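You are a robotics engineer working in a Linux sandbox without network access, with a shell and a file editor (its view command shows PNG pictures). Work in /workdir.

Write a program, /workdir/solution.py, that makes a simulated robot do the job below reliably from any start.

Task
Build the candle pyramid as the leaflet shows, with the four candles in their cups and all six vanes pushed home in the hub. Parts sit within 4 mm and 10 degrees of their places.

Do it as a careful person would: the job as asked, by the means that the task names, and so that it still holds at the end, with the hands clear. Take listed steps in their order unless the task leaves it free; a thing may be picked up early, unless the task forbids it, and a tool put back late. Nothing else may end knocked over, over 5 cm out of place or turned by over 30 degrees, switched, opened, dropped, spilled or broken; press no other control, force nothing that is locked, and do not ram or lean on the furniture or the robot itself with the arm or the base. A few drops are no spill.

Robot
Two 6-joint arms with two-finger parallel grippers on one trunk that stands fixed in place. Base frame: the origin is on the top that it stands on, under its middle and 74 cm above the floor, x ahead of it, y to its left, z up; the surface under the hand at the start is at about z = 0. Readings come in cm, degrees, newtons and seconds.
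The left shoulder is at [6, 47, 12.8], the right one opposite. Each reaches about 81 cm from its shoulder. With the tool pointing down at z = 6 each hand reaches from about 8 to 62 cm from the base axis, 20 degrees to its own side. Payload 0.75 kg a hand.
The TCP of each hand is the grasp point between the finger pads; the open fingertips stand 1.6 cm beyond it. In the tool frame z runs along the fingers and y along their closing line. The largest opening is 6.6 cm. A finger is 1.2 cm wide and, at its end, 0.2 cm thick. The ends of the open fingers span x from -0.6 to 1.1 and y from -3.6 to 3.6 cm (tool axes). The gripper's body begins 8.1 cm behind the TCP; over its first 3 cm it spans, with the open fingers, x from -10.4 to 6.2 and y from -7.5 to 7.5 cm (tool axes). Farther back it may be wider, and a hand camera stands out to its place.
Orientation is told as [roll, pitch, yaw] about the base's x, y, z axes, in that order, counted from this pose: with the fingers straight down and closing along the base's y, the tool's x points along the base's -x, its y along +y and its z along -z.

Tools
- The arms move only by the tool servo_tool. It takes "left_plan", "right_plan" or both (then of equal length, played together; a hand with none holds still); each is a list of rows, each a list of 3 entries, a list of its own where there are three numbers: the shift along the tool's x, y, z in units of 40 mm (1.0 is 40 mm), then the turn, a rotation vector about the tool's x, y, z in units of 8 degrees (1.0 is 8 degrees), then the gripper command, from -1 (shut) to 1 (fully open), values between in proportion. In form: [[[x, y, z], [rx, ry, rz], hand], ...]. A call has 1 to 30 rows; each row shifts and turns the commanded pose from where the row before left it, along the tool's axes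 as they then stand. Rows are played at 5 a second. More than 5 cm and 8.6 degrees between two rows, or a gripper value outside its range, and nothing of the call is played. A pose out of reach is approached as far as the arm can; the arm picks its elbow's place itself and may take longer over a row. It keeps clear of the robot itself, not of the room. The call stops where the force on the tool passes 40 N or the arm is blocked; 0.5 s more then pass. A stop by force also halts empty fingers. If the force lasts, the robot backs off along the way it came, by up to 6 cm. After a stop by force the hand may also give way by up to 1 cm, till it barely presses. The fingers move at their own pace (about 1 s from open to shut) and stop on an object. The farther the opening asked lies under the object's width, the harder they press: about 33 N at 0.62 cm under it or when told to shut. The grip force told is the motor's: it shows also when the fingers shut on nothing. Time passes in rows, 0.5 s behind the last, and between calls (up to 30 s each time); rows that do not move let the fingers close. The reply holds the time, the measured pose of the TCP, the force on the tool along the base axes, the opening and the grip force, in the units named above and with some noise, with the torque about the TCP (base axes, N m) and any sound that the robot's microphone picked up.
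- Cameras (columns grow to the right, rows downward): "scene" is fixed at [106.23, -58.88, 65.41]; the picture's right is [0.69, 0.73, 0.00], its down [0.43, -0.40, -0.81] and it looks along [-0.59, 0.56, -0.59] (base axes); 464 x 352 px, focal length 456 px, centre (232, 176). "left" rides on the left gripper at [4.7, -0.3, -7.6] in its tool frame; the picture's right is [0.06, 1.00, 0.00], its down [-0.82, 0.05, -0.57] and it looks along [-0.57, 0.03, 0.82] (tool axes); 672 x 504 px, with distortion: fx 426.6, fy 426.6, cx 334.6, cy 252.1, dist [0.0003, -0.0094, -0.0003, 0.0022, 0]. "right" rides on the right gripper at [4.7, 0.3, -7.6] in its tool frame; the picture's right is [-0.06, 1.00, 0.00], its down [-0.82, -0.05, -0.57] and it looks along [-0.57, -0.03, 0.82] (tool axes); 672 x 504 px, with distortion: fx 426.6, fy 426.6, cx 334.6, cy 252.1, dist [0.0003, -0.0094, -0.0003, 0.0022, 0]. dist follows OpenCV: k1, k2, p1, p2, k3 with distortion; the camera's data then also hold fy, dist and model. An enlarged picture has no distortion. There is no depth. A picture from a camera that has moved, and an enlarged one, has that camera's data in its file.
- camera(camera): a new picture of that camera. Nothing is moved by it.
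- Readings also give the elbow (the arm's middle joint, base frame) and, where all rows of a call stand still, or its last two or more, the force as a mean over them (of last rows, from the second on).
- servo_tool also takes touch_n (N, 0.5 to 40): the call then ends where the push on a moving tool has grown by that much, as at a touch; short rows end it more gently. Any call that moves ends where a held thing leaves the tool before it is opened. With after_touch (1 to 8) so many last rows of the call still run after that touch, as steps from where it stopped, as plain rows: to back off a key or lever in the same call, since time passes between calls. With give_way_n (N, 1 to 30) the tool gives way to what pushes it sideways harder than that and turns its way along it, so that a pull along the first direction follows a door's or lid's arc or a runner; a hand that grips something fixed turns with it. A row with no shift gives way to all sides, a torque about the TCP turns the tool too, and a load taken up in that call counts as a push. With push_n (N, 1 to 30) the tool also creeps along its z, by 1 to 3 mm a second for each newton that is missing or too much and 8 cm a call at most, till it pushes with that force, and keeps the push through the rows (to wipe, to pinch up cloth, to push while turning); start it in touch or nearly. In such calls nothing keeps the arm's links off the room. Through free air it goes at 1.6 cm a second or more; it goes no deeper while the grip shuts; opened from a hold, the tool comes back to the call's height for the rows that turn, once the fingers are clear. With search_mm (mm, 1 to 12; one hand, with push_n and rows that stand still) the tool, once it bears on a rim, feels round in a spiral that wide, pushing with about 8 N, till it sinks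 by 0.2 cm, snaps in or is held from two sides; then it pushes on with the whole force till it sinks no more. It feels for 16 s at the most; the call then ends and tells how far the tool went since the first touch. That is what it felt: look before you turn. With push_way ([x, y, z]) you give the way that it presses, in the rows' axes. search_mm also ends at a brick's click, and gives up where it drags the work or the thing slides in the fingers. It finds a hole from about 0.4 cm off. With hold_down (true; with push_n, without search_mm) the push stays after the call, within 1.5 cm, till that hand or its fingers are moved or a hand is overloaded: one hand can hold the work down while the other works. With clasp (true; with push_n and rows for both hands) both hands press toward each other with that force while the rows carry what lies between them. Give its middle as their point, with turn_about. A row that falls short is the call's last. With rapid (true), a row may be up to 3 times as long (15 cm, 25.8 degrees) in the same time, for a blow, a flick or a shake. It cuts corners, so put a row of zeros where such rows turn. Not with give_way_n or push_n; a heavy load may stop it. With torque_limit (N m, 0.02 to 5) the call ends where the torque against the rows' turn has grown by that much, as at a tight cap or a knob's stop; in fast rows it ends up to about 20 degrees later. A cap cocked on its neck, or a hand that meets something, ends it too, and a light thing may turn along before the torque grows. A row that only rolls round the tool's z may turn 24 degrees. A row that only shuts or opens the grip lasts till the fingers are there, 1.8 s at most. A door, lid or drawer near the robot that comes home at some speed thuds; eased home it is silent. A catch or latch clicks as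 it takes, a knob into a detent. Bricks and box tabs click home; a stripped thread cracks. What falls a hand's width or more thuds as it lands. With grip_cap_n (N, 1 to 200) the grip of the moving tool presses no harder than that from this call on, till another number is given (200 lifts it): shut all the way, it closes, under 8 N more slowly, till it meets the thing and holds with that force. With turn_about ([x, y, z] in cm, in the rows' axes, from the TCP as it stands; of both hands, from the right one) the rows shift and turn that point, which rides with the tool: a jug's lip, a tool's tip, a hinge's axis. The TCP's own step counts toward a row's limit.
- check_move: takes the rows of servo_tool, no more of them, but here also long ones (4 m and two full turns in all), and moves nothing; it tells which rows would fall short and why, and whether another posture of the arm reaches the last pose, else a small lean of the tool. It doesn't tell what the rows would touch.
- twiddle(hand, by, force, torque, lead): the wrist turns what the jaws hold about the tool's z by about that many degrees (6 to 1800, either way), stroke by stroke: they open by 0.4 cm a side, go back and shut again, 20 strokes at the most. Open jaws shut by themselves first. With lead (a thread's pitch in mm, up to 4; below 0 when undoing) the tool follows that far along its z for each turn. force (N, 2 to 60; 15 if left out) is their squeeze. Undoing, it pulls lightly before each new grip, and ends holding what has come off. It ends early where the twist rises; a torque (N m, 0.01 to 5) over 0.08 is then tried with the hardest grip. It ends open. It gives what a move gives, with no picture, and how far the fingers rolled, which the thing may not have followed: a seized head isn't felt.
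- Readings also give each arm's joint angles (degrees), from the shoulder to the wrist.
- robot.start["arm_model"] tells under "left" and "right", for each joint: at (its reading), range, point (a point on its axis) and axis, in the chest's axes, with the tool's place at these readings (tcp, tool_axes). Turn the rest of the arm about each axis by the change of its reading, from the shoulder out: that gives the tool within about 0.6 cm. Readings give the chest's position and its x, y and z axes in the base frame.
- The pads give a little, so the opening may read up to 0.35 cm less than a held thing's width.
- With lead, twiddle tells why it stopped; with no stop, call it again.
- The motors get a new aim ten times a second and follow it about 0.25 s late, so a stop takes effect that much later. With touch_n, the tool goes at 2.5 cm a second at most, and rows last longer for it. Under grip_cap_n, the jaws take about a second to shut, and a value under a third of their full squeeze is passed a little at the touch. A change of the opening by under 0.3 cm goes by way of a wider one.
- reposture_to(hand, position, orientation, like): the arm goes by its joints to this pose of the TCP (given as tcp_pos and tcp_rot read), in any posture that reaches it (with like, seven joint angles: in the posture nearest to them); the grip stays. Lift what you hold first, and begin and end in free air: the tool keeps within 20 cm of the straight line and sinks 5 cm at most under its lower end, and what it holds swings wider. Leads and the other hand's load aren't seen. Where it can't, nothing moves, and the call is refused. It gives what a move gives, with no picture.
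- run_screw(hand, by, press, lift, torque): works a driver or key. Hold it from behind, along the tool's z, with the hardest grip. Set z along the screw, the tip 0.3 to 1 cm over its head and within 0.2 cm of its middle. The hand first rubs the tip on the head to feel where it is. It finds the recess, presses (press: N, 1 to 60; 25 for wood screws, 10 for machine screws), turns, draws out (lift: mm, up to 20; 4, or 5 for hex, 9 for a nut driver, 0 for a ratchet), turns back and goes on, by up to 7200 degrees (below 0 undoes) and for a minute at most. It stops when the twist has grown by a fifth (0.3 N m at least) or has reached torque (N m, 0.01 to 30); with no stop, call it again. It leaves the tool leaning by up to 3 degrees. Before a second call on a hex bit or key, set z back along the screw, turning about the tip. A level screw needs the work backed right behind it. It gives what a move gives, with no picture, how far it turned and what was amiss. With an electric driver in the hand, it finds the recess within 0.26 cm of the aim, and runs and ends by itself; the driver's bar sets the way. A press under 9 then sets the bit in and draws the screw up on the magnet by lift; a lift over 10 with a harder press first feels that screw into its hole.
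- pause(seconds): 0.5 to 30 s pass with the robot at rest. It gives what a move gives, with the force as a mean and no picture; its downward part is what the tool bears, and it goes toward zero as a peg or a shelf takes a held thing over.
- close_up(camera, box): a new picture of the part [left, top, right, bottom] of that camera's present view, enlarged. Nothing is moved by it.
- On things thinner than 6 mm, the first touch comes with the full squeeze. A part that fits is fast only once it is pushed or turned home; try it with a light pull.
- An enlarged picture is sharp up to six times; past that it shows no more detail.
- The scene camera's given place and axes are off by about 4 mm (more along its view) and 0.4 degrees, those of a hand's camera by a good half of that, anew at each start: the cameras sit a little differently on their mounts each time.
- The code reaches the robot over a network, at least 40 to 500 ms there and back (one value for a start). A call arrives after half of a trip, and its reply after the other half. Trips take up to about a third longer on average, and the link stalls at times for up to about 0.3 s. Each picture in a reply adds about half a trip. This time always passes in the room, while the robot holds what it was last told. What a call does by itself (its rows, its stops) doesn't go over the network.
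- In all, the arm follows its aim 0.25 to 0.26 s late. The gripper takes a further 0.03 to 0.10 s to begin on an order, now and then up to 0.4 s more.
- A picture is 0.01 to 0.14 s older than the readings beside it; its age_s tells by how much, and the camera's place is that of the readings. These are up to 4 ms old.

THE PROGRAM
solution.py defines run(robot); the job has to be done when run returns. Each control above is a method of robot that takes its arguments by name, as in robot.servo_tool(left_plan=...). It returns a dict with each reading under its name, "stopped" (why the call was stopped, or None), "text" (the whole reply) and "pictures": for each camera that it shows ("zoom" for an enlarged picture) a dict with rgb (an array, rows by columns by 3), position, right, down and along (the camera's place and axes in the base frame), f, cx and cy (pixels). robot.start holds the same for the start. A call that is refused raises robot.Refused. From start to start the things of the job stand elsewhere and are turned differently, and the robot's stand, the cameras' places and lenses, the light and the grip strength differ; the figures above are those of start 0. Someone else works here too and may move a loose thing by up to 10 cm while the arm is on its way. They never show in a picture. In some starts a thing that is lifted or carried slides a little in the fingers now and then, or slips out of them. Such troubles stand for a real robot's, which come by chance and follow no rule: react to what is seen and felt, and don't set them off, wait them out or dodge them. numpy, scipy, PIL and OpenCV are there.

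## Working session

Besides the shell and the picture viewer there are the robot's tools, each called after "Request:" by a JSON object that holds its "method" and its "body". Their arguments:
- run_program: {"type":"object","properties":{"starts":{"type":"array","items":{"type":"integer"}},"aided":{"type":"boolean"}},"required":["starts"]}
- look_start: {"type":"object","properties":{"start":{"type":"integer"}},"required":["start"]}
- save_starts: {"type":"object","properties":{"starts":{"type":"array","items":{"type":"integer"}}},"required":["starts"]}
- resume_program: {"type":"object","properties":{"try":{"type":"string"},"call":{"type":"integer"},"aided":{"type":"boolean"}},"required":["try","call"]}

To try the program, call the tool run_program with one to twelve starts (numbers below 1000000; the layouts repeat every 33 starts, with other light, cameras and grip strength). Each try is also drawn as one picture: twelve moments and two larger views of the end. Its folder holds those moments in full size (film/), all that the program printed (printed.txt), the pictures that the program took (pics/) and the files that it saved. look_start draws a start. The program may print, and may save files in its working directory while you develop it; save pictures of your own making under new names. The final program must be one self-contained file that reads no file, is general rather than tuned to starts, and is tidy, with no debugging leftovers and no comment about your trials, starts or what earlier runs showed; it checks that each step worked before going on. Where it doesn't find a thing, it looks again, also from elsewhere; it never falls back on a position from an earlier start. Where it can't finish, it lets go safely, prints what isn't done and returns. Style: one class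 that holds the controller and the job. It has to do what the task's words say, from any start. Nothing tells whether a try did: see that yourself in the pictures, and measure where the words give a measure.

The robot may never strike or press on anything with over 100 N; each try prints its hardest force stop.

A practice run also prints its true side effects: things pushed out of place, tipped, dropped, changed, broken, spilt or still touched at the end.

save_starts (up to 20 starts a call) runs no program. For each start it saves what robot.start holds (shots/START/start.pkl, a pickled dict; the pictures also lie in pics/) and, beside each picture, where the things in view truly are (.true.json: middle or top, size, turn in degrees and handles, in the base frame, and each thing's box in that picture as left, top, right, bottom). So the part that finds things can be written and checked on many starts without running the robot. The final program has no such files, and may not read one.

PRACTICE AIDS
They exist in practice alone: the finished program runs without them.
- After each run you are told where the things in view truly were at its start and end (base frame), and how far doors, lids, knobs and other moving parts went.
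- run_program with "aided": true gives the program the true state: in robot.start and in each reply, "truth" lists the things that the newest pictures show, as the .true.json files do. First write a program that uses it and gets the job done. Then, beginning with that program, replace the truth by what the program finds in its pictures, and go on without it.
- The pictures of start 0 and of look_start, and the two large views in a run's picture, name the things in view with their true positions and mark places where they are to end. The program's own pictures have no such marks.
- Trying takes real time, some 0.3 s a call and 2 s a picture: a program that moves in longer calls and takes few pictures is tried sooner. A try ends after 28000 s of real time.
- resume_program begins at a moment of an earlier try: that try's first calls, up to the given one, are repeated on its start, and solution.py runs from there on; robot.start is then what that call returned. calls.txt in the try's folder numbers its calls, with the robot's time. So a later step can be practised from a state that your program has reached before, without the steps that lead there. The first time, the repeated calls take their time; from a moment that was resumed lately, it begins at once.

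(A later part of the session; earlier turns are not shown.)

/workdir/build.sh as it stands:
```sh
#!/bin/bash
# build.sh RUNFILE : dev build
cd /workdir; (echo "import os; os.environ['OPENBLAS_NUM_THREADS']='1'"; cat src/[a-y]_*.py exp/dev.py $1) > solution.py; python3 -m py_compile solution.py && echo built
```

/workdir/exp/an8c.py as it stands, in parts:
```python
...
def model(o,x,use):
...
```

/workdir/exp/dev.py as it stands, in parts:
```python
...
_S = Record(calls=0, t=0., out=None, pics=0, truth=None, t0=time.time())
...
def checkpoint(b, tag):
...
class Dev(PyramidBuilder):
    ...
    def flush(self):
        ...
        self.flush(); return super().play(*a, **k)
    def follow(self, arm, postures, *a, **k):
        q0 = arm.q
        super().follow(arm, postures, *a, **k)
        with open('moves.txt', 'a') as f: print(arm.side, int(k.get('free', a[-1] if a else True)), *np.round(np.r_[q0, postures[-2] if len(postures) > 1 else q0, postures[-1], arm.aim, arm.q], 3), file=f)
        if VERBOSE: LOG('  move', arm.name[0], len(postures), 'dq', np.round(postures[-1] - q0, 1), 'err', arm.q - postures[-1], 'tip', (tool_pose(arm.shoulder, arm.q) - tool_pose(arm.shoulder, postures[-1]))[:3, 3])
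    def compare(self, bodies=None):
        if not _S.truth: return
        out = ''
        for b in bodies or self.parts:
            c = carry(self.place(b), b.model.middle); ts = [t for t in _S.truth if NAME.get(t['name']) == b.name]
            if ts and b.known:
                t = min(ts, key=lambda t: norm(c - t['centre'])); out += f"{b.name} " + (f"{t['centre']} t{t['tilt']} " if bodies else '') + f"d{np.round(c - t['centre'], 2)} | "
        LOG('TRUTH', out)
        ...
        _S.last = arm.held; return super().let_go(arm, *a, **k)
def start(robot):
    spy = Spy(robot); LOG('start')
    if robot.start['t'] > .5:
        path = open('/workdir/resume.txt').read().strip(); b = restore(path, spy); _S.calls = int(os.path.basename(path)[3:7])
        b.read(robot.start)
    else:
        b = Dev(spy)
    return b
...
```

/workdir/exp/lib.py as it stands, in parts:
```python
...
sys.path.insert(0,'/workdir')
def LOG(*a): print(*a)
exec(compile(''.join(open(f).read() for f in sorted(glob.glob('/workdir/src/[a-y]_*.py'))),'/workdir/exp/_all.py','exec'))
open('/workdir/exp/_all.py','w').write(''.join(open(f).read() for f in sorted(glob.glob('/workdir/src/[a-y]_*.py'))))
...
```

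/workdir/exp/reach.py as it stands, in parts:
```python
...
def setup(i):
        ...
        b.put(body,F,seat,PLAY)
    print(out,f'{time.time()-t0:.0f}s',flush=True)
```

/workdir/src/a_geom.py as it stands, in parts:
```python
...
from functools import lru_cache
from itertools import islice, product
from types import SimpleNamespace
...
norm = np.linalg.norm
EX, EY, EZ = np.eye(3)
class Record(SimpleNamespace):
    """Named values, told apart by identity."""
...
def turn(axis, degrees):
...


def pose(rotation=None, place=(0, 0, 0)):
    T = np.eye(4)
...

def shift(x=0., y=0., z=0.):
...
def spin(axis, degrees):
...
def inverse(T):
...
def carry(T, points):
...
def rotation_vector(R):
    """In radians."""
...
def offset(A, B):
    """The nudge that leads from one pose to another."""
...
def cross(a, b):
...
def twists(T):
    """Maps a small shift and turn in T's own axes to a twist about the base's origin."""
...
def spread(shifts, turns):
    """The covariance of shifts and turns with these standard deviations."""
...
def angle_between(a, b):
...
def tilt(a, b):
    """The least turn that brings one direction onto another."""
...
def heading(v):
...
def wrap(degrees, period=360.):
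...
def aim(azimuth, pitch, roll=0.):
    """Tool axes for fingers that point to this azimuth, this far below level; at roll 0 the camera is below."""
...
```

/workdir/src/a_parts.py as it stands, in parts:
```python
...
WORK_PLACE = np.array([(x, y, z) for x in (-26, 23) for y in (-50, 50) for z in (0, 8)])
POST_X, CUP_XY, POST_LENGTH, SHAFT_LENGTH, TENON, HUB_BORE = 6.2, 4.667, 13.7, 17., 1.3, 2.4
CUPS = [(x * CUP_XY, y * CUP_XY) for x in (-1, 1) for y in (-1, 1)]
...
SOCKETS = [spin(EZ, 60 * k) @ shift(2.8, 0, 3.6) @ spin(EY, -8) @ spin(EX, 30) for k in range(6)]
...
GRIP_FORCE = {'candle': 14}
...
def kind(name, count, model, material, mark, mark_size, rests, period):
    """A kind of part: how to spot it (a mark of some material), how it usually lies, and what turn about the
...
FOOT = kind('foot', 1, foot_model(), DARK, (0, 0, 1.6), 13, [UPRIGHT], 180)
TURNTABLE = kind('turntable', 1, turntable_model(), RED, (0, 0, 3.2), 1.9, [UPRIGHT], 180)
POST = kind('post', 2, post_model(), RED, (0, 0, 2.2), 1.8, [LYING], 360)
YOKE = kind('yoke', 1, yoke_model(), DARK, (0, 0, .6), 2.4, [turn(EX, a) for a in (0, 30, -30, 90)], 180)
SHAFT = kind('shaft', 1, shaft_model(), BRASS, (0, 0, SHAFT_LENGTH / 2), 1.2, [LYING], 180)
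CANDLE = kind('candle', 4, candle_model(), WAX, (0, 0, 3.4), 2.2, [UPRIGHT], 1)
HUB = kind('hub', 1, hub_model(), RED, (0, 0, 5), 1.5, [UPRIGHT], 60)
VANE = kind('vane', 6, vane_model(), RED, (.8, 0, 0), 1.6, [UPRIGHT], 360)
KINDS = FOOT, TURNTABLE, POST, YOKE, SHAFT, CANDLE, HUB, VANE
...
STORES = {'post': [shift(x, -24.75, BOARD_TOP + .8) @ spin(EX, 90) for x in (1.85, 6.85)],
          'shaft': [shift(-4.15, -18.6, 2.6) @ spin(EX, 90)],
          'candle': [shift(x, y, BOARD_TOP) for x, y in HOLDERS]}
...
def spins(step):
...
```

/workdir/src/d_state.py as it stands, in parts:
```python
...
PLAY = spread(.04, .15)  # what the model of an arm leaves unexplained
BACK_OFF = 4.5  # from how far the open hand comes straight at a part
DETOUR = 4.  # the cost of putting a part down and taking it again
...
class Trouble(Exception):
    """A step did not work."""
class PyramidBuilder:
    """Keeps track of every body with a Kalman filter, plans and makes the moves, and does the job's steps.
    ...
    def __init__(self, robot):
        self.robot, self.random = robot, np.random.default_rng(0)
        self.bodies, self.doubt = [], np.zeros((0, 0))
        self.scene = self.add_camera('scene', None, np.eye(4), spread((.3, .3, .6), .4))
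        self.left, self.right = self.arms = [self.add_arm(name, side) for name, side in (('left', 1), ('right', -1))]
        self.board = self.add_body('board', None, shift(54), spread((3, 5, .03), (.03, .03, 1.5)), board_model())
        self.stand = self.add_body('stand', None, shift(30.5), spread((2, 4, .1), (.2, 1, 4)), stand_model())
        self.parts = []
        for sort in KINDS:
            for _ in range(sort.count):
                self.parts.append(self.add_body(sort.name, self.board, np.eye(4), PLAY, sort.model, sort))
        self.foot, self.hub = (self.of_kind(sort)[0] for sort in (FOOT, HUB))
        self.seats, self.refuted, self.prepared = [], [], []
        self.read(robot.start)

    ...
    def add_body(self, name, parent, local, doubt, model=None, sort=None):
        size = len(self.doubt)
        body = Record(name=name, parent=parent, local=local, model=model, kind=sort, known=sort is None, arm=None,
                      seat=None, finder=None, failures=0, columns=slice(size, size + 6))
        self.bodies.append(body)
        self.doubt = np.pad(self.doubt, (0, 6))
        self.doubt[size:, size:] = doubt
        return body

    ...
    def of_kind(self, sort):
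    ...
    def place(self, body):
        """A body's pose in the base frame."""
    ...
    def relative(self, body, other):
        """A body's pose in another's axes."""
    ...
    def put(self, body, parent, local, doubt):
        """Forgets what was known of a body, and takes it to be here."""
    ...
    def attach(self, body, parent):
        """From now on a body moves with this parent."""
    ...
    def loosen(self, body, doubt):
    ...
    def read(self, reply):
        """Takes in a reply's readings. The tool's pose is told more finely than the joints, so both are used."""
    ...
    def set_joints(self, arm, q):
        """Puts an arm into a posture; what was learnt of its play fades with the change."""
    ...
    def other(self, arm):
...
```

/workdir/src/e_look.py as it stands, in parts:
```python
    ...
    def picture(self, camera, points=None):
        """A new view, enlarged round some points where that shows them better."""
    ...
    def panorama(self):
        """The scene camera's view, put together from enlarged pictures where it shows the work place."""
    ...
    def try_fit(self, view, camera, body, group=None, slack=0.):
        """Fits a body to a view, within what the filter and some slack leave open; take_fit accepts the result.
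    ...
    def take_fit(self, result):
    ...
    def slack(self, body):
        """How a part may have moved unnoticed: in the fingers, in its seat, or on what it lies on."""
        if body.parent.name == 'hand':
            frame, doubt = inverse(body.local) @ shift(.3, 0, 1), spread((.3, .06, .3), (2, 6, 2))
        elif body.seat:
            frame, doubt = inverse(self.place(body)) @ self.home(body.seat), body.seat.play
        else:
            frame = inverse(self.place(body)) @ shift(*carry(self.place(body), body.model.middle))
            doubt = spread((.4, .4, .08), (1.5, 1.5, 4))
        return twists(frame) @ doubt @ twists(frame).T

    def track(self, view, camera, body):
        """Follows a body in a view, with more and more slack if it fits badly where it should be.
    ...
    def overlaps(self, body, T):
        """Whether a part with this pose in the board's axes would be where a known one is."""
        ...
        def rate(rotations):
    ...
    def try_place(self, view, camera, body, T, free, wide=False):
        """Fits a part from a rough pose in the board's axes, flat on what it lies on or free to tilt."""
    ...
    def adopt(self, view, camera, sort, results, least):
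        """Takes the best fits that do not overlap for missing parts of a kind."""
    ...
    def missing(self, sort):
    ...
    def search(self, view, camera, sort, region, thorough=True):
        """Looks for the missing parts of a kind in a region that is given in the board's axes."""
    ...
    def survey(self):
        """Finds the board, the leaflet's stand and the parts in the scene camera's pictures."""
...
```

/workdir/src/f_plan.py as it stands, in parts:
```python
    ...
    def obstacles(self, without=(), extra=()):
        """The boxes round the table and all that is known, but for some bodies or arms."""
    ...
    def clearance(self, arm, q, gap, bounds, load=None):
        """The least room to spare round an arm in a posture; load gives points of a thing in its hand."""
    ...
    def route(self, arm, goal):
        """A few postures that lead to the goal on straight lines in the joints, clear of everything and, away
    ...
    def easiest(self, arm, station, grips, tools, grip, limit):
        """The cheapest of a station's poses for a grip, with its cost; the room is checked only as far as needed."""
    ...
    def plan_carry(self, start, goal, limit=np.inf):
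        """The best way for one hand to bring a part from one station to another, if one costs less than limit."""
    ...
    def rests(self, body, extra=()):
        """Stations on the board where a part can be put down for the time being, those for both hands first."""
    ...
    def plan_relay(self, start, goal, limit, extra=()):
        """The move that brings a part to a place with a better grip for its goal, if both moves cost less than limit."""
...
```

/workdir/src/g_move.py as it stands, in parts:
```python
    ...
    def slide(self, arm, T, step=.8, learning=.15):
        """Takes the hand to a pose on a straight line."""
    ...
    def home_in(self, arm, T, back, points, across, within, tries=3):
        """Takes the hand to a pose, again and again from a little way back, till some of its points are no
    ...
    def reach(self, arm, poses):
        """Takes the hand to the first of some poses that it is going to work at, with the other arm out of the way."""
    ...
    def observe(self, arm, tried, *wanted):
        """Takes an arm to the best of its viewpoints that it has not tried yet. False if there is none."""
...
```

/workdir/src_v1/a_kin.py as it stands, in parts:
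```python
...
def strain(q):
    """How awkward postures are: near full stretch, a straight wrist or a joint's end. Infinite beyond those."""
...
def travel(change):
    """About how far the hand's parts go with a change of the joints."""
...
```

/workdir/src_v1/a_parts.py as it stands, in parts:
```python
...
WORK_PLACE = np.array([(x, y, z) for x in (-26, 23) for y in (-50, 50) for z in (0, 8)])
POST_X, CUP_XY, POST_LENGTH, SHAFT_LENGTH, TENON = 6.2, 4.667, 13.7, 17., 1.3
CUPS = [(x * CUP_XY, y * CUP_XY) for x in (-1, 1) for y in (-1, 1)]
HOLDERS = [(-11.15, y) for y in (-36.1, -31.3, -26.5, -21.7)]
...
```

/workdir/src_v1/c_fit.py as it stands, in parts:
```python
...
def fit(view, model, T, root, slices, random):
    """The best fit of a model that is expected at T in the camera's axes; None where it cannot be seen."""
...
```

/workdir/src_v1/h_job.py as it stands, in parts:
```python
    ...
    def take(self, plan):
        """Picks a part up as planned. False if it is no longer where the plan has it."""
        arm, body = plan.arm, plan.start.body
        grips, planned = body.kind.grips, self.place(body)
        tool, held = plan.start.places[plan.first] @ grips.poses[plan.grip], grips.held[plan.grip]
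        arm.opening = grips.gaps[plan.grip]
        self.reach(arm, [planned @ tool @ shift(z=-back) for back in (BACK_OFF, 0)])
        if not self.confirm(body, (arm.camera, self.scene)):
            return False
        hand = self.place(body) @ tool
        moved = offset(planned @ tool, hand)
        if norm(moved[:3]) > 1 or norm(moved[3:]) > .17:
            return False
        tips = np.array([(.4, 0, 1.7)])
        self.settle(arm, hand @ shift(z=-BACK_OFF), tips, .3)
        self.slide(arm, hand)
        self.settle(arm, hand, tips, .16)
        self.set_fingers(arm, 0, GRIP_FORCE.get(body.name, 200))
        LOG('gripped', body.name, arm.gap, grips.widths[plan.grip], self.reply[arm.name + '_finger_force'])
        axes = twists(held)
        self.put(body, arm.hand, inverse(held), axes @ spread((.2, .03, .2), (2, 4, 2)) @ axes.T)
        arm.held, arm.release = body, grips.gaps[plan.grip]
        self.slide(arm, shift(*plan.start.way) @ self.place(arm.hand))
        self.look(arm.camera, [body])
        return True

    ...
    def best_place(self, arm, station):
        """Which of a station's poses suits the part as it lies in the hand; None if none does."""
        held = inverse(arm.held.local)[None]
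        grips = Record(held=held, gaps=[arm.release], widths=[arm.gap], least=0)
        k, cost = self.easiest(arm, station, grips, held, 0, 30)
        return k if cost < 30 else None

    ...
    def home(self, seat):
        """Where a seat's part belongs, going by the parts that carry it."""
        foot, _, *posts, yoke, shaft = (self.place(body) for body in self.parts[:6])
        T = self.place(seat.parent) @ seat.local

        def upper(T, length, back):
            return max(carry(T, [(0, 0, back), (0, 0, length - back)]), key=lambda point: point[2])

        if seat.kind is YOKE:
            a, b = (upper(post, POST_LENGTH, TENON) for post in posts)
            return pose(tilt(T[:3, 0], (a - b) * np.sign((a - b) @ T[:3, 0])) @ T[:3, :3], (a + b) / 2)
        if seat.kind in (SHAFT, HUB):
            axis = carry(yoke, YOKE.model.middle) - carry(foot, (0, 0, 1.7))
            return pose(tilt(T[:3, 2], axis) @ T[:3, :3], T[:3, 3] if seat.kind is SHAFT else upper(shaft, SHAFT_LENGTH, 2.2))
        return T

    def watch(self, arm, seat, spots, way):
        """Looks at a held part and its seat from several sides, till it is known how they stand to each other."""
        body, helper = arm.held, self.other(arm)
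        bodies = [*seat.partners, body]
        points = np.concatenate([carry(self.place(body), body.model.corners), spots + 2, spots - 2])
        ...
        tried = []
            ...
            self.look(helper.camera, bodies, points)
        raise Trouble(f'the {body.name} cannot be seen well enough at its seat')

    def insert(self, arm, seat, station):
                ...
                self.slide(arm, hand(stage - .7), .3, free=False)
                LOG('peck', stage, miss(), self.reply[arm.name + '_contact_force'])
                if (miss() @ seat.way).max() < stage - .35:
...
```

```bash
cd /workdir; sed -i '/^STIFFNESS/d' src/a_kin.py; sed -i 's/inverse(self.place(body)) @ self.home(body.seat), body.seat.play/inverse(self.place(body)) @ self.home(body.seat), spread(.2, (2.5, 2.5, 8))/' src/e_look.py
sed -i 's/seat=None, finder=None, failures=0,/seat=None, stuck_in=None, finder=None, failures=0,/' src/d_state.py
cat > src/h_find.py <<'EOF'

    # ------------------------------------------------------------ making sure of things

    def middle(self, body):
        return carry(self.place(body), body.model.middle)

    def rotor(self):
        return [body for body in self.of_kind(VANE) if body.seat]

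    def unseat(self, body):
        if body.seat:
            body.seat.part = None
        body.stuck_in, body.seat = body.seat, None
        self.attach(body, self.board)

    def lose(self, body):
        """Gives up a part's place; the camera that put it there is not believed about that place again."""
        LOG('LOST', body.name, self.middle(body))
        for vane in self.rotor() if body is self.hub else ():
            self.lose(vane)
        self.unseat(body)
        self.refuted.append((body.kind, body.finder, carry(body.local, body.model.middle)))
        body.known, body.stuck_in = False, None

    def check(self, body, views=1):
        """Looks at a part from one side after another, till it has been seen so often. False if it is not there."""
        seen, tried = self.look(self.scene, [body]), []
        for arm in sorted(self.arms, key=lambda arm: norm(self.middle(body) - arm.shoulder)) * 2:
            if seen.count(True) < views and not arm.held and self.observe(arm, tried, self.middle(body)[None], [body]):
                seen += self.look(arm.camera, [body])
        return True in seen or False not in seen

    def find_rotor(self, camera):
        """Follows the hub round; as its sockets look alike, the vanes tell which of them is which."""
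        hub = self.hub
        self.loosen(hub, self.slack(hub) + spread(0, (0, 0, 10)))
        view = self.picture(camera, self.middle(hub) + [(x, y, z) for x, y, z in product((-10, 10), (-10, 10), (-3, 3))])
        if self.track(view, camera, hub):
            def score(T):
                hub.local = T
                fits = [self.try_fit(view, camera, vane, slack=self.slack(vane) / 2) for vane in self.rotor()]
                return sum(max(fit.score - .6, 0) for fit in fits if fit)

            turns = hub.local @ spins(60)
            scores = [score(turns[0]) + .1]
            if scores[0] < .2 * len(self.rotor()) + .05:
                scores += [score(T) for T in turns[1:]]
            hub.local = turns[np.argmax(scores)]
            LOG('rotor', np.array(scores), heading(self.place(hub)[:3, 0]))
            for vane in self.rotor():
                self.track(view, camera, vane)

    def search_all(self, view, camera, region):
        """Looks for all missing parts: where the board holds them ready, in the next seats, and lying about."""
        for sort in KINDS:
            seats = [seat for seat in self.open_seats() if seat.kind is sort]
            for T in STORES.get(sort.name, []) + [inverse(self.place(self.board)) @ self.home(seat) for seat in seats]:
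                for body in self.missing(sort)[:1]:
                    self.adopt(view, camera, sort, [self.try_place(view, camera, body, T, False)], .72)
        for thorough in (False, True):
            for sort in KINDS:
                self.search(view, camera, sort, region, thorough)

    def find_missing(self, scene=True):
        """Searches with the scene camera, and then with the hands' cameras from one place after another."""
        foot, tried = self.foot.local, []
        if scene and not all(body.known for body in self.parts):
            for arm in self.arms:
                self.park(arm)
            self.search_all(self.panorama(), self.scene, WORK_PLACE)
        for (x, y), arm in product(((0, 6), (0, 28), (12, 12), (-14, 14), (8, 38)), self.arms):
            spot = np.array([(x, y * arm.side, 2.)])
            wanted = not all(body.known for body in self.parts)
            if wanted and not arm.held and self.observe(arm, tried, carry(self.place(self.board), spot), []):
                view = self.picture(arm.camera)
                for body in self.parts:
                    if body.known and norm(self.relative(body, self.board)[:3, 3] - spot) < 22:
                        self.track(view, arm.camera, body)
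                self.search_all(view, arm.camera, spot + list(product((-17, 17), (-17, 17), (-2, 6))))
        if self.seats and foot[:3, 0] @ self.foot.local[:3, 0] < 0:
            self.foot.local = self.foot.local @ spin(EZ, 180)

    def census(self):
        """Checks on every part, and finds those that are no longer where they were."""
        for arm in self.arms:
            self.park(arm)
        if self.hub.seat:
            self.find_rotor(self.scene)
        view, doubtful = self.panorama(), []
        for body in self.parts:
            if body.known and body.parent.name != 'hand':
                self.loosen(body, self.slack(body) / 6)
                doubtful += [body] * (self.track(view, self.scene, body) is False)
        for body in doubtful:
            if body.known and not self.check(body):
                self.lose(body)
                if body is self.foot:
                    self.find_missing()
        self.find_missing()

    def misfit(self, body, seat):
        """How far a part is from sitting well in a seat; up to 1 is well."""
        poses = inverse(self.home(seat)) @ self.place(body) @ body.kind.alike
        return min(max(norm(carry(T, seat.tips) - seat.tips, axis=1).max() / .36, angle_between(T[:3, 2], EZ) / 9)
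                   for T in poses)

    def review(self, bodies):
        """Checks that seated parts sit well. One that does not is to be seated anew, unless it carries others."""
        for body in bodies:
            self.loosen(body, self.slack(body) / 4)
        looks = [self.look(camera, bodies) for camera in (self.scene, self.left.camera, self.right.camera)]
        for body, seen in zip(bodies, zip(*looks)):
            if not body.seat or (True in seen and self.misfit(body, body.seat) < 1):
                continue
            LOG('review', body.name, seen, self.misfit(body, body.seat))
            if body.kind in (HUB, VANE):
                self.find_rotor(self.scene)
            self.loosen(body, self.slack(body))
            if not self.check(body, views=3):
                self.lose(body)
                raise Trouble(f'the {body.name} has left its seat')
            carries = any(seat.part and body in bearers for seat in self.seats for _, bearers in seat.stages)
            if self.misfit(body, body.seat) > 1 and not carries:
                self.unseat(body)
                raise Trouble(f'the {body.name} does not sit well')
EOF
cat > src/i_hand.py <<'EOF'

    # ------------------------------------------------------------ handling a part

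    def take(self, plan):
        """Picks a part up as planned. False if it has been moved, so that a new plan is needed."""
        arm, body = plan.arm, plan.start.body
        grips, planned = body.kind.grips, self.place(body)
        tool, held = plan.start.places[plan.first] @ grips.poses[plan.grip], grips.held[plan.grip]
        arm.opening = arm.release = grips.gaps[plan.grip]
        self.reach(arm, [planned @ tool @ shift(z=-back) for back in (BACK_OFF, 0)])
        self.loosen(body, self.slack(body) / 3)
        seen = [self.look(camera, [body])[0] for camera in (arm.camera, self.scene)]
        if True not in seen and not self.check(body):
            self.lose(body)
            raise Trouble(f'the {body.name} is not where it was')
        hand = self.place(body) @ tool
        moved = offset(planned @ tool, hand)
        LOG('moved', moved[:3], np.degrees(moved[3:]))
        if True not in seen or norm(moved[:3]) > 1 or norm(moved[3:]) > .17:
            return False
        back, tips = -.7 * hand[:3, 2], [(.4, 0, 1.7)]
        self.home_in(arm, hand @ shift(z=-3), back, tips, np.eye(3), .3, tries=2)
        self.home_in(arm, hand, back, tips, np.eye(3), .2, tries=4)
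        self.set_fingers(arm, 0, GRIP_FORCE.get(body.name, 200))
        LOG('gripped', body.name, arm.gap, grips.widths[plan.grip], self.reply[arm.name + '_finger_force'])
        if not -.4 < arm.gap - grips.widths[plan.grip] < .3:
            self.open_hand(arm)
            raise Trouble(f'the fingers did not get a good hold of the {body.name}')
        axes = twists(held)
        expected = self.place(body) @ plan.start.places[plan.first] @ grips.poses[plan.grip] @ inverse(held)
        local = inverse(self.place(arm.hand)) @ expected
        self.put(body, arm.hand, shift(y=-(local @ held)[1, 3]) @ local, axes @ spread((.15, .03, .15), (2, 4, 2)) @ axes.T)
        arm.held, arm.source, arm.tries, body.stuck_in = body, expected, 0, None
        gripping = self.place(arm.hand)
        self.slide(arm, shift(*plan.start.ways[plan.first]) @ gripping)
        if not any(self.look(camera, [body])[0] for camera in (arm.camera, self.scene)):
            self.slide(arm, gripping, learning=0)
            self.let_go(arm, self.board)
            raise Trouble(f'the {body.name} does not lie in the fingers as it should')
        return True

    def open_hand(self, arm):
        self.set_fingers(arm, arm.release)
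        self.slide(arm, self.place(arm.hand) @ shift(z=-BACK_OFF))

    def let_go(self, arm, parent):
        """Leaves the held part to a parent, and draws the hand back."""
        body, arm.held = arm.held, None
        self.attach(body, parent)
        self.loosen(body, spread(.12, 2.5))
        self.open_hand(arm)

    def best_place(self, arm, station):
        """Which of a station's poses suits the part as it lies in the hand; None if none does."""
        held = inverse(arm.held.local)[None]
        grips = Record(held=held, gaps=[arm.release], widths=[arm.gap], least=0)
        k, cost = self.easiest(arm, station, grips, held, 0, 30)
        return k if cost < 30 else None

    def put_down(self, arm, stations=()):
        """Puts the held part down at the first of these stations that suits, or else at any free place."""
        body = arm.held
        source = self.station(body, None, arm.source[None], (0, 0, 3))
        choices = ((station, self.best_place(arm, station)) for station in chain(stations, self.rests(body), [source]))
        T = next((station.poses[k] for station, k in choices if k is not None), arm.source)
        self.reach(arm, [shift(z=height) @ T @ inverse(body.local) for height in (3, 0)])
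        self.loosen(body, self.slack(body) / 3)
        self.loosen(self.board, spread((0, 0, .03), 0))
        for camera in (arm.camera, self.scene):
            self.look(camera, [body])
        self.home_in(arm, shift(z=.6) @ T @ inverse(body.local), EZ / 2, [(0, 0, 0)], np.eye(3), .3, tries=2)
        self.slide(arm, shift(z=-.25) @ T @ inverse(body.local), .3, learning=0)
        self.let_go(arm, self.board)
        body.finder = None
        for camera in (arm.camera, self.scene):
            self.look(camera, [body])

    def home(self, seat):
        """Where a seat's part belongs, going by the parts that carry it."""
        T = self.place(seat.parent) @ seat.local
        bearers = seat.stages[0][1]
        if seat.kind not in (YOKE, SHAFT, HUB) or not all(body.seat for body in bearers):
            return T

        def upper(body, length, back):
            return max(carry(self.place(body), [(0, 0, back), (0, 0, length - back)]), key=lambda point: point[2])

        if seat.kind is YOKE:
            a, b = (upper(post, POST_LENGTH, TENON) for post in bearers)
            return pose(tilt(T[:3, 0], (a - b) * np.sign((a - b) @ T[:3, 0])) @ T[:3, :3], (a + b) / 2)
        top = self.middle(bearers[0]) if seat.kind is SHAFT else upper(bearers[0], SHAFT_LENGTH, HUB_BORE)
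        axis = top - carry(self.place(self.foot), (0, 0, 1.6))
        return pose(tilt(T[:3, 2], axis) @ T[:3, :3], T[:3, 3] if seat.kind is SHAFT else top)

    def way_out(self, seat):
        return self.home(seat)[:3, :3] @ seat.way

    def hand_at(self, arm, seat, height):
        """The hand's pose that has the held part this far short of its seat."""
        return self.home(seat) @ shift(*seat.way * height) @ inverse(arm.held.local)

    def shortfall(self, body, seat):
        """How far a part is short of its seat, and how far off the way to it."""
        misses = carry(inverse(self.home(seat)) @ self.place(body), seat.tips) - seat.tips
        heights = misses @ seat.way
        return heights.max(), norm(misses - np.outer(heights, seat.way), axis=1).max()

    def watch(self, arm, seat, stage, first=False):
        """Looks at a held part and what it is to enter, from more and more sides, till it is known well enough how
        they stand to each other. The other hand's camera helps; at first it has to come and look."""
        body, helper, (height, bearers) = arm.held, self.other(arm), stage
        spots, way = carry(self.home(seat), seat.tips + height * seat.way), self.way_out(seat)
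        points = np.concatenate([carry(self.place(body), body.model.corners), spots + 2.5, spots - 2.5])
        bodies, tried = [*bearers, body], [] if first else [helper.q]
        for member in bodies:
            self.loosen(member, self.slack(member) / (10 if member is self.foot else 4))
        for camera in [arm.camera, self.scene] + [helper.camera] * (not first):
            self.look(camera, bodies, points)
        for count in range(6):
            rates = [np.c_[np.eye(3), -cross(spot, np.eye(3)).T] @ (self.rates(body) - self.rates(bearer))
                     for bearer in bearers for spot in [min(spots, key=lambda spot: norm(spot - self.middle(bearer)))]]
            doubt = max((rate @ self.doubt @ rate.T for rate in rates), key=np.trace)
            LOG('  doubt', np.sqrt(np.diag(doubt)))
            if tried and np.trace(doubt) - way @ doubt @ way < (.055 + .008 * count) ** 2:
                return
            if count < 5 and self.observe(helper, tried, spots, bodies, doubt, way):
                self.look(helper.camera, bodies, points)
        raise Trouble(f'the {body.name} cannot be seen well enough at its seat')

    def enter(self, arm, seat, stage):
        """Aims the held part at an opening and tries it lightly, again and again till it is seen to have gone in."""
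        body, height = arm.held, stage[0]
        for count in range(8):
            way, tips = self.way_out(seat), carry(body.local, seat.tips)
            self.slide(arm, self.hand_at(arm, seat, height + .9))
            if count % 2 == 0 and (count or stage is not seat.stages[0]) or (count and seat.kind is VANE):
                self.watch(arm, seat, stage)
            self.home_in(arm, self.hand_at(arm, seat, height + .35), way / 2, tips, np.eye(3) - np.outer(way, way), .13, 4)
            self.slide(arm, self.hand_at(arm, seat, height - .6), .3, learning=0)
            LOG('peck', body.name, height, np.array(self.shortfall(body, seat)), self.reply[arm.name + '_contact_force'])
            if self.shortfall(body, seat)[0] < height - .25:
                self.watch(arm, seat, stage)
                LOG('seen', np.array(self.shortfall(body, seat)))
                short, aside = self.shortfall(body, seat)
                if short < height - .25 and aside < .35:
                    return
        raise Trouble(f'the {body.name} does not go in')

    def insert(self, arm, seat):
        """Brings the held part into a seat, pushes it home, and lets go once it is seen to be there."""
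        body, clear = arm.held, seat.stages[0][0] + 1.5
        self.reach(arm, [self.hand_at(arm, seat, clear), self.hand_at(arm, seat, 0)])
        self.watch(arm, seat, seat.stages[0], first=True)
        outside = self.place(arm.hand)
        try:
            for stage in seat.stages:
                self.enter(arm, seat, stage)
            for count in range(4):
                if count:
                    self.slide(arm, self.hand_at(arm, seat, self.shortfall(body, seat)[0] + .3), .3, learning=0)
                self.slide(arm, self.hand_at(arm, seat, -.3), .3, learning=0)
                self.watch(arm, seat, seat.stages[-1])
                LOG('in', np.array(self.shortfall(body, seat)), self.reply[arm.name + '_contact_force'])
                if self.shortfall(body, seat)[0] < .22:
                    break
            else:
                raise Trouble(f'the {body.name} does not go home')
        except Trouble:
            self.slide(arm, outside) if arm.held else self.open_hand(arm)
            raise
        seat.part, body.seat = body, seat
        self.let_go(arm, seat.parent)

    def turn_rotor(self, angle):
        """Turns the hub by one of its vanes, whose blade lies loosely between the open fingers."""
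        centre, gap, lead = self.middle(self.hub), 4.4, 7 * np.sign(angle)
        turns = np.r_[np.linspace(0, angle + lead, int(abs(angle) / 4) + 4), angle + lead / 2, angle]
        around, choices = self.obstacles([*self.arms, self.hub, *self.rotor()]), []
        for vane, arm, pitch, share in product(self.rotor(), self.arms, (35, 50, 65, 80), (1, .5)):
            tip = carry(self.place(vane), (5.9 - 1 / np.tan(np.radians(pitch)), 0, 0)) - 1.3 * EZ - centre
            poses = [pose(aim(heading(-tip) + angle / 2 + share * (a - angle / 2), pitch), centre + turn(EZ, a) @ tip)
                     @ shift(-.37, 0, -1.72) for a in turns]
            poses = [poses[0] @ shift(z=-BACK_OFF), *poses, poses[-1] @ shift(z=-BACK_OFF)]
            postures = self.postures(arm, np.array(poses))
            if np.abs(np.diff(postures, axis=0)).max() < 20:
                choices.append((strain(postures).max() + travel(postures[0] - arm.q) / 60 - share, arm, poses, postures))
        for cost, arm, poses, postures in sorted(choices, key=lambda choice: choice[0]):
            rooms = chain((self.clearance(arm, q, gap, self.obstacles(self.arms)) for q in postures[1:2]),
                          (self.clearance(arm, q, gap, around) - 1 for q in postures[::2]))
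            if cost < 12 and all(room > .15 for room in rooms):
                LOG('turn', angle, arm.name, cost)
                arm.opening = gap
                self.reach(arm, poses[::2])
                self.home_in(arm, poses[0] @ shift(z=1), -poses[0][:3, 2], [(0, 0, 1.7)], np.eye(3), .35, tries=2)
                self.slide(arm, poses[1])
                self.hub.local = self.hub.local @ spin(EZ, angle)
                self.trace(arm, poses[2:-1])
                self.slide(arm, poses[-1])
                return self.find_rotor(self.scene)
        raise Trouble('no hand gets at a vane to turn the hub')
EOF
rm src/h_job.py; cat > src/j_job.py <<'EOF'

    # ------------------------------------------------------------ the job

    def start_up(self):
        """Finds the parts, and learns from the hands' cameras how far off the arms' readings are."""
        for arm in self.arms:
            self.park(arm)
        self.survey()
        for arm, near in product(self.arms, (False, True)):
            if near:
                self.observe(arm, [], self.middle(self.foot if self.foot.known else self.board)[None], [self.foot])
            view = self.picture(arm.camera)
            self.track(view, arm.camera, arm.hand)
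            known = [body for body in self.parts if body.known]
            result = known and self.try_fit(view, arm.camera, self.board, known)
            LOG('group', result and (round(result.score, 2), round(norm(result.z), 1)))
            if result and result.score > .45:
                self.take_fit(result)
                for body in known:
                    self.track(view, arm.camera, body)
        self.find_missing(scene=False)
        if not self.foot.known:
            raise Trouble('the foot is not to be found')
        self.plan_seats()

    def seat(self, sort, local, stages, turns=np.eye(4)[None], tips=((0, 0, 0),), parent=None):
        """A place for a part. Its stages tell how far short of it the part meets each opening, and whose that is."""
        return Record(kind=sort, parent=parent or self.foot, local=local, stages=stages, turns=turns, part=None,
                      tips=np.array(tips, float), way=EX if sort is VANE else EZ)

    def plan_seats(self):
        """The seats in the leaflet's order."""
        foot, hub, posts = [self.foot], [self.hub], self.of_kind(POST)
        turntable, yoke, shaft = (self.of_kind(sort) for sort in (TURNTABLE, YOKE, SHAFT))

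        def far_first(places):
            return sorted(places, key=lambda T: -norm(carry(self.place(self.foot), T[:3, 3]) - self.right.shoulder))

        self.seats = [
            self.seat(TURNTABLE, shift(z=1.6), [(1, foot)], spins(10)),
            *[self.seat(POST, T, [(TENON, foot)], spins(10)) for T in far_first([shift(x, 0, 1.72) for x in (-POST_X, POST_X)])],
            self.seat(YOKE, shift(z=14.1), [(TENON, posts)], spins(180), [(-POST_X, 0, 0), (POST_X, 0, 0)]),
            self.seat(SHAFT, shift(z=1.6), [(13.7, yoke), (4.4, turntable)], spins(10)),
            *[self.seat(CANDLE, T, [(1.3, foot)], spins(6)) for T in far_first([shift(x, y, 1.7) for x, y in CUPS])],
            self.seat(HUB, shift(z=HUB_HEIGHT), [(HUB_BORE, shaft)], spins(10)),
            *[self.seat(VANE, T, [(TENON, hub)], tips=[(-TENON, 0, 0)], parent=self.hub) for T in SOCKETS]]

    def open_seats(self):
        """The seat that is next; of the vanes' seats, any may be."""
        seats = [seat for seat in self.seats if not seat.part]
        return seats if seats and seats[0].kind is VANE else seats[:1]

    def loose(self, sort):
        return [body for body in self.of_kind(sort) if body.known and not body.seat]

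    def source(self, body, extra=()):
        """The station at which a part lies now; one that is stuck in a seat has to leave it the way it came."""
        seat = body.stuck_in
        way = self.way_out(seat) * (seat.stages[0][0] + 1.5) if seat else (0, 0, 3)
        return self.station(body, body, body.kind.alike, way, without=[seat.parent] if seat else (), extra=extra)

    def goal(self, body, seats, without=(), extra=()):
        """The station of some seats. A part had best be turned as the leaflet draws it, the hub as suits the vanes."""
        choices = [(seat, T) for seat in seats for T in seat.turns]
        homes = {seat: self.home(seat) @ shift(.3 * (seat.kind is VANE)) for seat in seats}
        poses = np.array([homes[seat] @ T for seat, T in choices])
        yaws, costs = np.array([heading(T[:3, 0]) for T in poses]), 0.
        if body.kind in (TURNTABLE, POST):
            off = np.abs(wrap(yaws - heading(self.place(self.foot)[:3, 0]), 90 if body.kind is POST else 180))
            costs = np.minimum(off, 15) / (5 if body.kind is POST else 10)
        elif body.kind is HUB and self.wished is not None:
            costs = np.abs(wrap(yaws - self.wished, 60)) / 8
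        ways = [homes[seat][:3, :3] @ seat.way * (seat.stages[0][0] + 1.5) for seat, _ in choices]
        station = self.station(body, None, poses, ways, costs, without, extra)
        station.seats = choices
        return station

    def plan_direct(self, bodies, seats, limit, **options):
        """The best move that brings one of some parts straight to one of some seats."""
        best = None
        for body in sorted(bodies, key=lambda body: (body.failures, abs(self.middle(body)[1]))):
            plan = self.plan_carry(self.source(body), self.goal(body, seats, **options), limit - 1.5 * body.failures)
            if plan:
                best, limit = plan, plan.cost + 1.5 * body.failures - .5
        return best

    def plan_move(self, bodies, seats, **options):
        """The best move toward some seats: straight there, or to a place where a part can be gripped better."""
        plan = self.plan_direct(bodies, seats, 14., **options)
        body = plan.start.body if plan else min(bodies, key=lambda body: body.failures)
        limit = plan.cost + 1.5 * body.failures - DETOUR * (1 + body.relays) if plan else 25.
        plan = self.plan_relay(self.source(body), self.goal(body, seats, **options), limit) or plan
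        if not plan:
            body.failures += 1
            raise Trouble(f'no hand can bring the {body.name} to its seat')
        LOG('plan', plan.start.body.name, plan.arm.name, plan.cost, 'direct' if plan.goal.seats else 'relay')
        return plan

    def plan_vane(self):
        """The best move of a vane if the hub could be turned at will; notes the heading that its socket should have."""
        seats = [self.seat(VANE, shift(z=HUB_HEIGHT) @ T @ SOCKETS[0], [(TENON, [])]) for T in spins(10)]
        plan = self.plan_move(self.loose(VANE), seats, without=[self.hub, *self.rotor()])
        last = plan if plan.goal.seats else plan.then
        self.wished = heading(last.goal.poses[last.last][:3, 0])
        return plan

    def prepare(self, sort):
        """Brings a part within easy reach, if the growing pyramid would bar the way to it."""
        index = [seat.kind for seat in self.seats].index(sort)
        earlier = [(seat.kind.model, self.home(seat)) for seat in self.seats[:index]]
        for body in self.loose(sort):
            goal = self.goal(body, [self.seats[index]], extra=earlier)
            late = self.plan_carry(self.source(body, earlier), goal, 14.)
            plan = self.plan_relay(self.source(body), goal, late.cost - DETOUR if late else 25., earlier)
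            LOG('prepare', sort.name, late and late.cost, plan and (plan.arm.name, round(plan.cost, 1), plan.then.arm.name, round(plan.then.cost, 1)))
            if plan and not self.carry_out(plan):
                return
        self.prepared.append(sort)

    def carry_out(self, plan):
        """Makes a planned move. False if the part turns out to lie elsewhere."""
        arm, body = plan.arm, plan.start.body
        body.failures += 1
        if not self.take(plan):
            body.failures -= .7
            return False
        if plan.goal.seats:
            self.place_held(arm, plan.goal)
        else:
            self.put_down(arm, [plan.goal])
            body.relays += 1
        body.failures = 0
        return True

    def place_held(self, arm, goal):
        """Seats the part in a hand and checks it; puts it down if this grip has not served."""
        body, k = arm.held, self.best_place(arm, goal)
        arm.tries += 1
        if k is None or arm.tries > 2:
            return self.put_down(arm)
        seat, turned = goal.seats[k]
        seat.local = seat.local @ turned
        self.insert(arm, seat)
        last = all(other.part for other in self.seats if other.kind is seat.kind)
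        self.review([other.part for other in self.seats if other.part] if last else
                    [member for member in seat.stages[0][1] if member.seat] + [body])

    def advance(self):
        """Does the next thing that the job needs."""
        seats = self.open_seats()
        sort, bodies = seats[0].kind, self.loose(seats[0].kind)
        for arm in self.arms:
            if arm.held:
                return self.place_held(arm, self.goal(arm.held, seats)) if arm.held.kind is sort else self.put_down(arm)
        if not bodies or not self.foot.known:
            raise Trouble(f'the {sort.name if self.foot.known else FOOT.name} is not to be found')
        for body, seat in product(bodies, seats):
            if self.misfit(body, seat) < 1 and not body.stuck_in:
                seat.part, body.seat = body, seat
                return self.attach(body, seat.parent)
        for far in (YOKE, HUB):
            if far not in self.prepared:
                return self.prepare(far)
        if sort is HUB and self.loose(VANE):
            self.plan_vane()
        plan = self.plan_vane() if sort is VANE else self.plan_move(bodies, seats)
        if sort is VANE and plan.goal.seats:
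            plan = self.plan_direct(bodies, seats, plan.cost + 1.5 * plan.start.body.failures + 2.5)
        if plan:
            self.carry_out(plan)
        elif self.rotor():
            angles = [wrap(self.wished - heading(self.home(seat)[:3, 0])) for seat in seats]
            self.turn_rotor(float(np.clip(min(angles, key=abs), -70, 70)))
        else:
            self.unseat(self.hub)

    def build(self):
        """Works till every seat is filled, or till nothing has come of many tries."""
        most, setbacks, steps, troubled = 0, 0, 0, False
        while setbacks < 8 and steps < 16 and (not self.seats or self.open_seats() or troubled):
            steps += 1
            try:
                if not self.seats:
                    self.start_up()
                elif troubled:
                    self.census()
                else:
                    self.advance()
                troubled = False
            except (Trouble, self.robot.Refused) as trouble:
                LOG('TROUBLE', trouble)
                setbacks, troubled, self.last_trouble = setbacks + 1, True, trouble
            filled = sum(seat.part is not None for seat in self.seats)
            if filled > most:
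                most, setbacks, steps = filled, 0, 0
            LOG_STEP(self)

    def finish(self):
        """Frees the hands, takes them clear and tells what is not done."""
        for arm, action in product(self.arms, (self.put_down, self.park)):
            try:
                if arm.held or action == self.park:
                    action(arm)
            except (Trouble, self.robot.Refused) as trouble:
                print(f'The {arm.name} hand is not clear: {trouble}.')
        undone = [seat.kind.name for seat in self.seats if not seat.part or self.misfit(seat.part, seat) > 1.1]
        if undone or not self.seats:
            print(f'Not done: {", ".join(undone) or "everything"}. Last trouble: {self.last_trouble}.')
        else:
            print('The pyramid is built.')
EOF
cat > src/z_run.py <<'EOF'


def run(robot):
    builder = PyramidBuilder(robot)
    try:
        builder.build()
    finally:
        builder.finish()
EOF
python3 - <<'EOF'
def sub(path, a, b):
    s=open(path).read(); assert a in s, (path,a); open(path,'w').write(s.replace(a,b,1))
sub('src/a_geom.py','import islice, product','import chain, islice, product')
sub('src/d_state.py','self.seats, self.refuted, self.prepared = [], [], []','self.seats, self.refuted, self.prepared, self.wished, self.last_trouble = [], [], [], None, None')
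sub('src/d_state.py','failures=0,','failures=0, relays=0,')
sub('src/a_parts.py','POST_X, CUP_XY, POST_LENGTH, SHAFT_LENGTH, TENON, HUB_BORE = 6.2, 4.667, 13.7, 17., 1.3, 2.4','POST_X, CUP_XY, POST_LENGTH, SHAFT_LENGTH, TENON = 6.2, 4.667, 13.7, 17., 1.3\nHUB_HEIGHT, HUB_BORE = 16.2, 2.4')
sub('exp/lib.py','def LOG(*a): print(*a)','def LOG(*a): print(*a)\ndef LOG_STEP(b): pass')
EOF
cat > exp/seq.py <<'EOF'
# offline sequence test of the planner with ideal execution
from reach import *
import lib
OUT=[]
lib.LOG=lambda *a:None
class Ideal(PyramidBuilder):
    def park(s,arm,insist=True): s.set_joints(arm,s.postures(arm,pose(aim(-20*arm.side,80),(28,36*arm.side,30))))
    def go(s,arm,goal,insist=True):
        t=time.time();p=s.route(arm,goal)
        if not p: OUT.append('NOROUTE')
        elif time.time()-t>4: OUT.append(f'(route{time.time()-t:.0f}s)')
        s.set_joints(arm,goal)
    def trace(s,arm,poses,learning=0):
        q=s.postures(arm,poses[-1])
        if not np.isfinite(q).all(): OUT.append('NOSLIDE');return
        s.set_joints(arm,q)
    def set_fingers(s,arm,opening,force=0): arm.opening=opening;arm.gap=opening or s.width-.1
    def look(s,c,bodies,points=None): return [True]*len(bodies)
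    def watch(s,*a,**k): pass
    def review(s,*a): pass
    def census(s): OUT.append('TROUBLE:'+str(s.last_trouble))
    def find_rotor(s,c): pass
    def enter(s,arm,seat,stage): s.slide(arm,s.hand_at(arm,seat,stage[0]))
    def let_go(s,arm,parent):
        b=arm.held;super().let_go(arm,parent)
        if b.seat: b.local=b.seat.local
        else: b.local=shift(z=.25)@b.local
    def take(s,p):
        b=p.start.body;s.width=b.kind.grips.widths[p.grip];p.arm.gap=b.kind.grips.gaps[p.grip]
        x=f'{b.name[:2]}{p.arm.name[0].upper()}{p.cost:.0f}'+('' if p.goal.seats else '>')
        if p.goal.seats and b.kind in (POST,TURNTABLE) and p.goal.costs[p.last]>.1: x+='*'
        if b.kind is YOKE: x+=f'k{np.degrees(norm(rotation_vector(inverse(YOKE.grips.poses[p.grip])@YOKE.grips.held[p.grip]))):.0f}'
        OUT.append(x);return super().take(p)
    def turn_rotor(s,a): OUT.append(f'{a:+.0f}');super().turn_rotor(a)
for i in map(int,sys.argv[1:]):
    b=setup(i);b.__class__=Ideal;t0=time.time();OUT.clear()
    V=[p for p in b.of_kind(VANE) if p.known]
    for p in b.missing(VANE):
        xs=np.array([v.local[:2,3] for v in b.of_kind(VANE) if v.known]);far=[v for v in V if v.local[0,3]>xs[:,0].min()+5] 
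        c=[shift(y=d)@v.local for v in far for d in (6.2,-6.2)]+[shift(14,6.2)@v.local for v in V]
        b.put(p,b.board,next(T for T in c if not b.overlaps(p,T)),PLAY)
    b.robot.Refused=Trouble
    for a in b.arms: b.park(a)
    b.plan_seats();b.build()
    print(i,' '.join(OUT),f'{time.time()-t0:.0f}s','' if not b.open_seats() else 'UNDONE',flush=True)
EOF
cd exp; (python3 seq.py 0 19 > /tmp/a.txt 2>&1 & python3 seq.py 24 1 > /tmp/b.txt 2>&1; wait); tail -n 12 /tmp/a.txt /tmp/b.txt
```

```text
==> /tmp/a.txt <==
0 tuR0 poR2 poR2 yoL1k0 shR3 caR0> caL2 caR0 caR1 caR0 huR1 vaL0 vaL1 -60 vaL0 -60 vaL0 -60 vaL0 -50 vaL0 37s 
19 yoR9>k40 tuR1 poR2 poR2 yoL2k0 shR3 caR0> caL4 caR0> caL0 caR0 caR0 huR1 vaL1 -50 vaL2 -60 vaL2 -70 vaL2 -60 vaL2 -60 vaL2 63s 

==> /tmp/b.txt <==
24 tuR3 poR5* poR2 TROUBLE:no hand can bring the yoke to its seat TROUBLE:no hand can bring the yoke to its seat TROUBLE:no hand can bring the yoke to its seat TROUBLE:no hand can bring the yoke to its seat TROUBLE:no hand can bring the yoke to its seat TROUBLE:no hand can bring the yoke to its seat TROUBLE:no hand can bring the yoke to its seat 160s UNDONE
1 tuR2* poR5* poR2 TROUBLE:no hand can bring the yoke to its seat TROUBLE:no hand can bring the yoke to its seat TROUBLE:no hand can bring the yoke to its seat TROUBLE:no hand can bring the yoke to its seat TROUBLE:no hand can bring the yoke to its seat TROUBLE:no hand can bring the yoke to its seat TROUBLE:no hand can bring the yoke to its seat 98s UNDONE
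```

```bash
cd /workdir; python3 - <<'EOF'
s=open('exp/dev.py').read()
a=s.index("    def follow(self, arm, postures"); b=s.index("    def compare(")
s=s[:a]+s[b:]
a=s.index("    def watch(self, arm, seat"); b=s.index("def start(robot)")
s=s[:a]+'''    def watch(self, arm, seat, stage, *a, **k):
        r = super().watch(arm, seat, stage, *a, **k); self.compare([*stage[1], arm.held]); return r
    def review(self, bodies):
        try: return super().review(bodies)
        finally: self.compare(bodies[-2:]); LOG('MISFIT', ' '.join(f'{b.name[:2]}{self.misfit(b, b.seat):.1f}' for b in bodies if b.seat))
    def start_up(self):
        super().start_up(); self.flush(); self.compare()
def LOG_STEP(b):
    b.flush(); n = sum(s.part is not None for s in b.seats)
    t, b.last_trouble = b.last_trouble, str(b.last_trouble); checkpoint(b, str(n))
    LOG('STEP', n, 'cpu', round(time.process_time()), 'real', round(time.time() - _S.t0))
'''+s[b:]
open('exp/dev.py','w').write(s)
EOF
cat > exp/run1.py <<'EOF'
def run(robot):
    b = start(robot)
    try:
        b.build()
    except Exception:
        LOG('CRASH', ' // '.join(l.strip() for l in traceback.format_exc().split('\n') if '~~' not in l and '^^' not in l)[-900:]); print('CRASH'); return
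    b.finish()
EOF
./build.sh exp/run1.py
cd exp; nohup python3 seq.py $(seq 2 18) $(seq 20 23) $(seq 25 32) > /tmp/seq.txt 2>&1 &
```

```text
built
```

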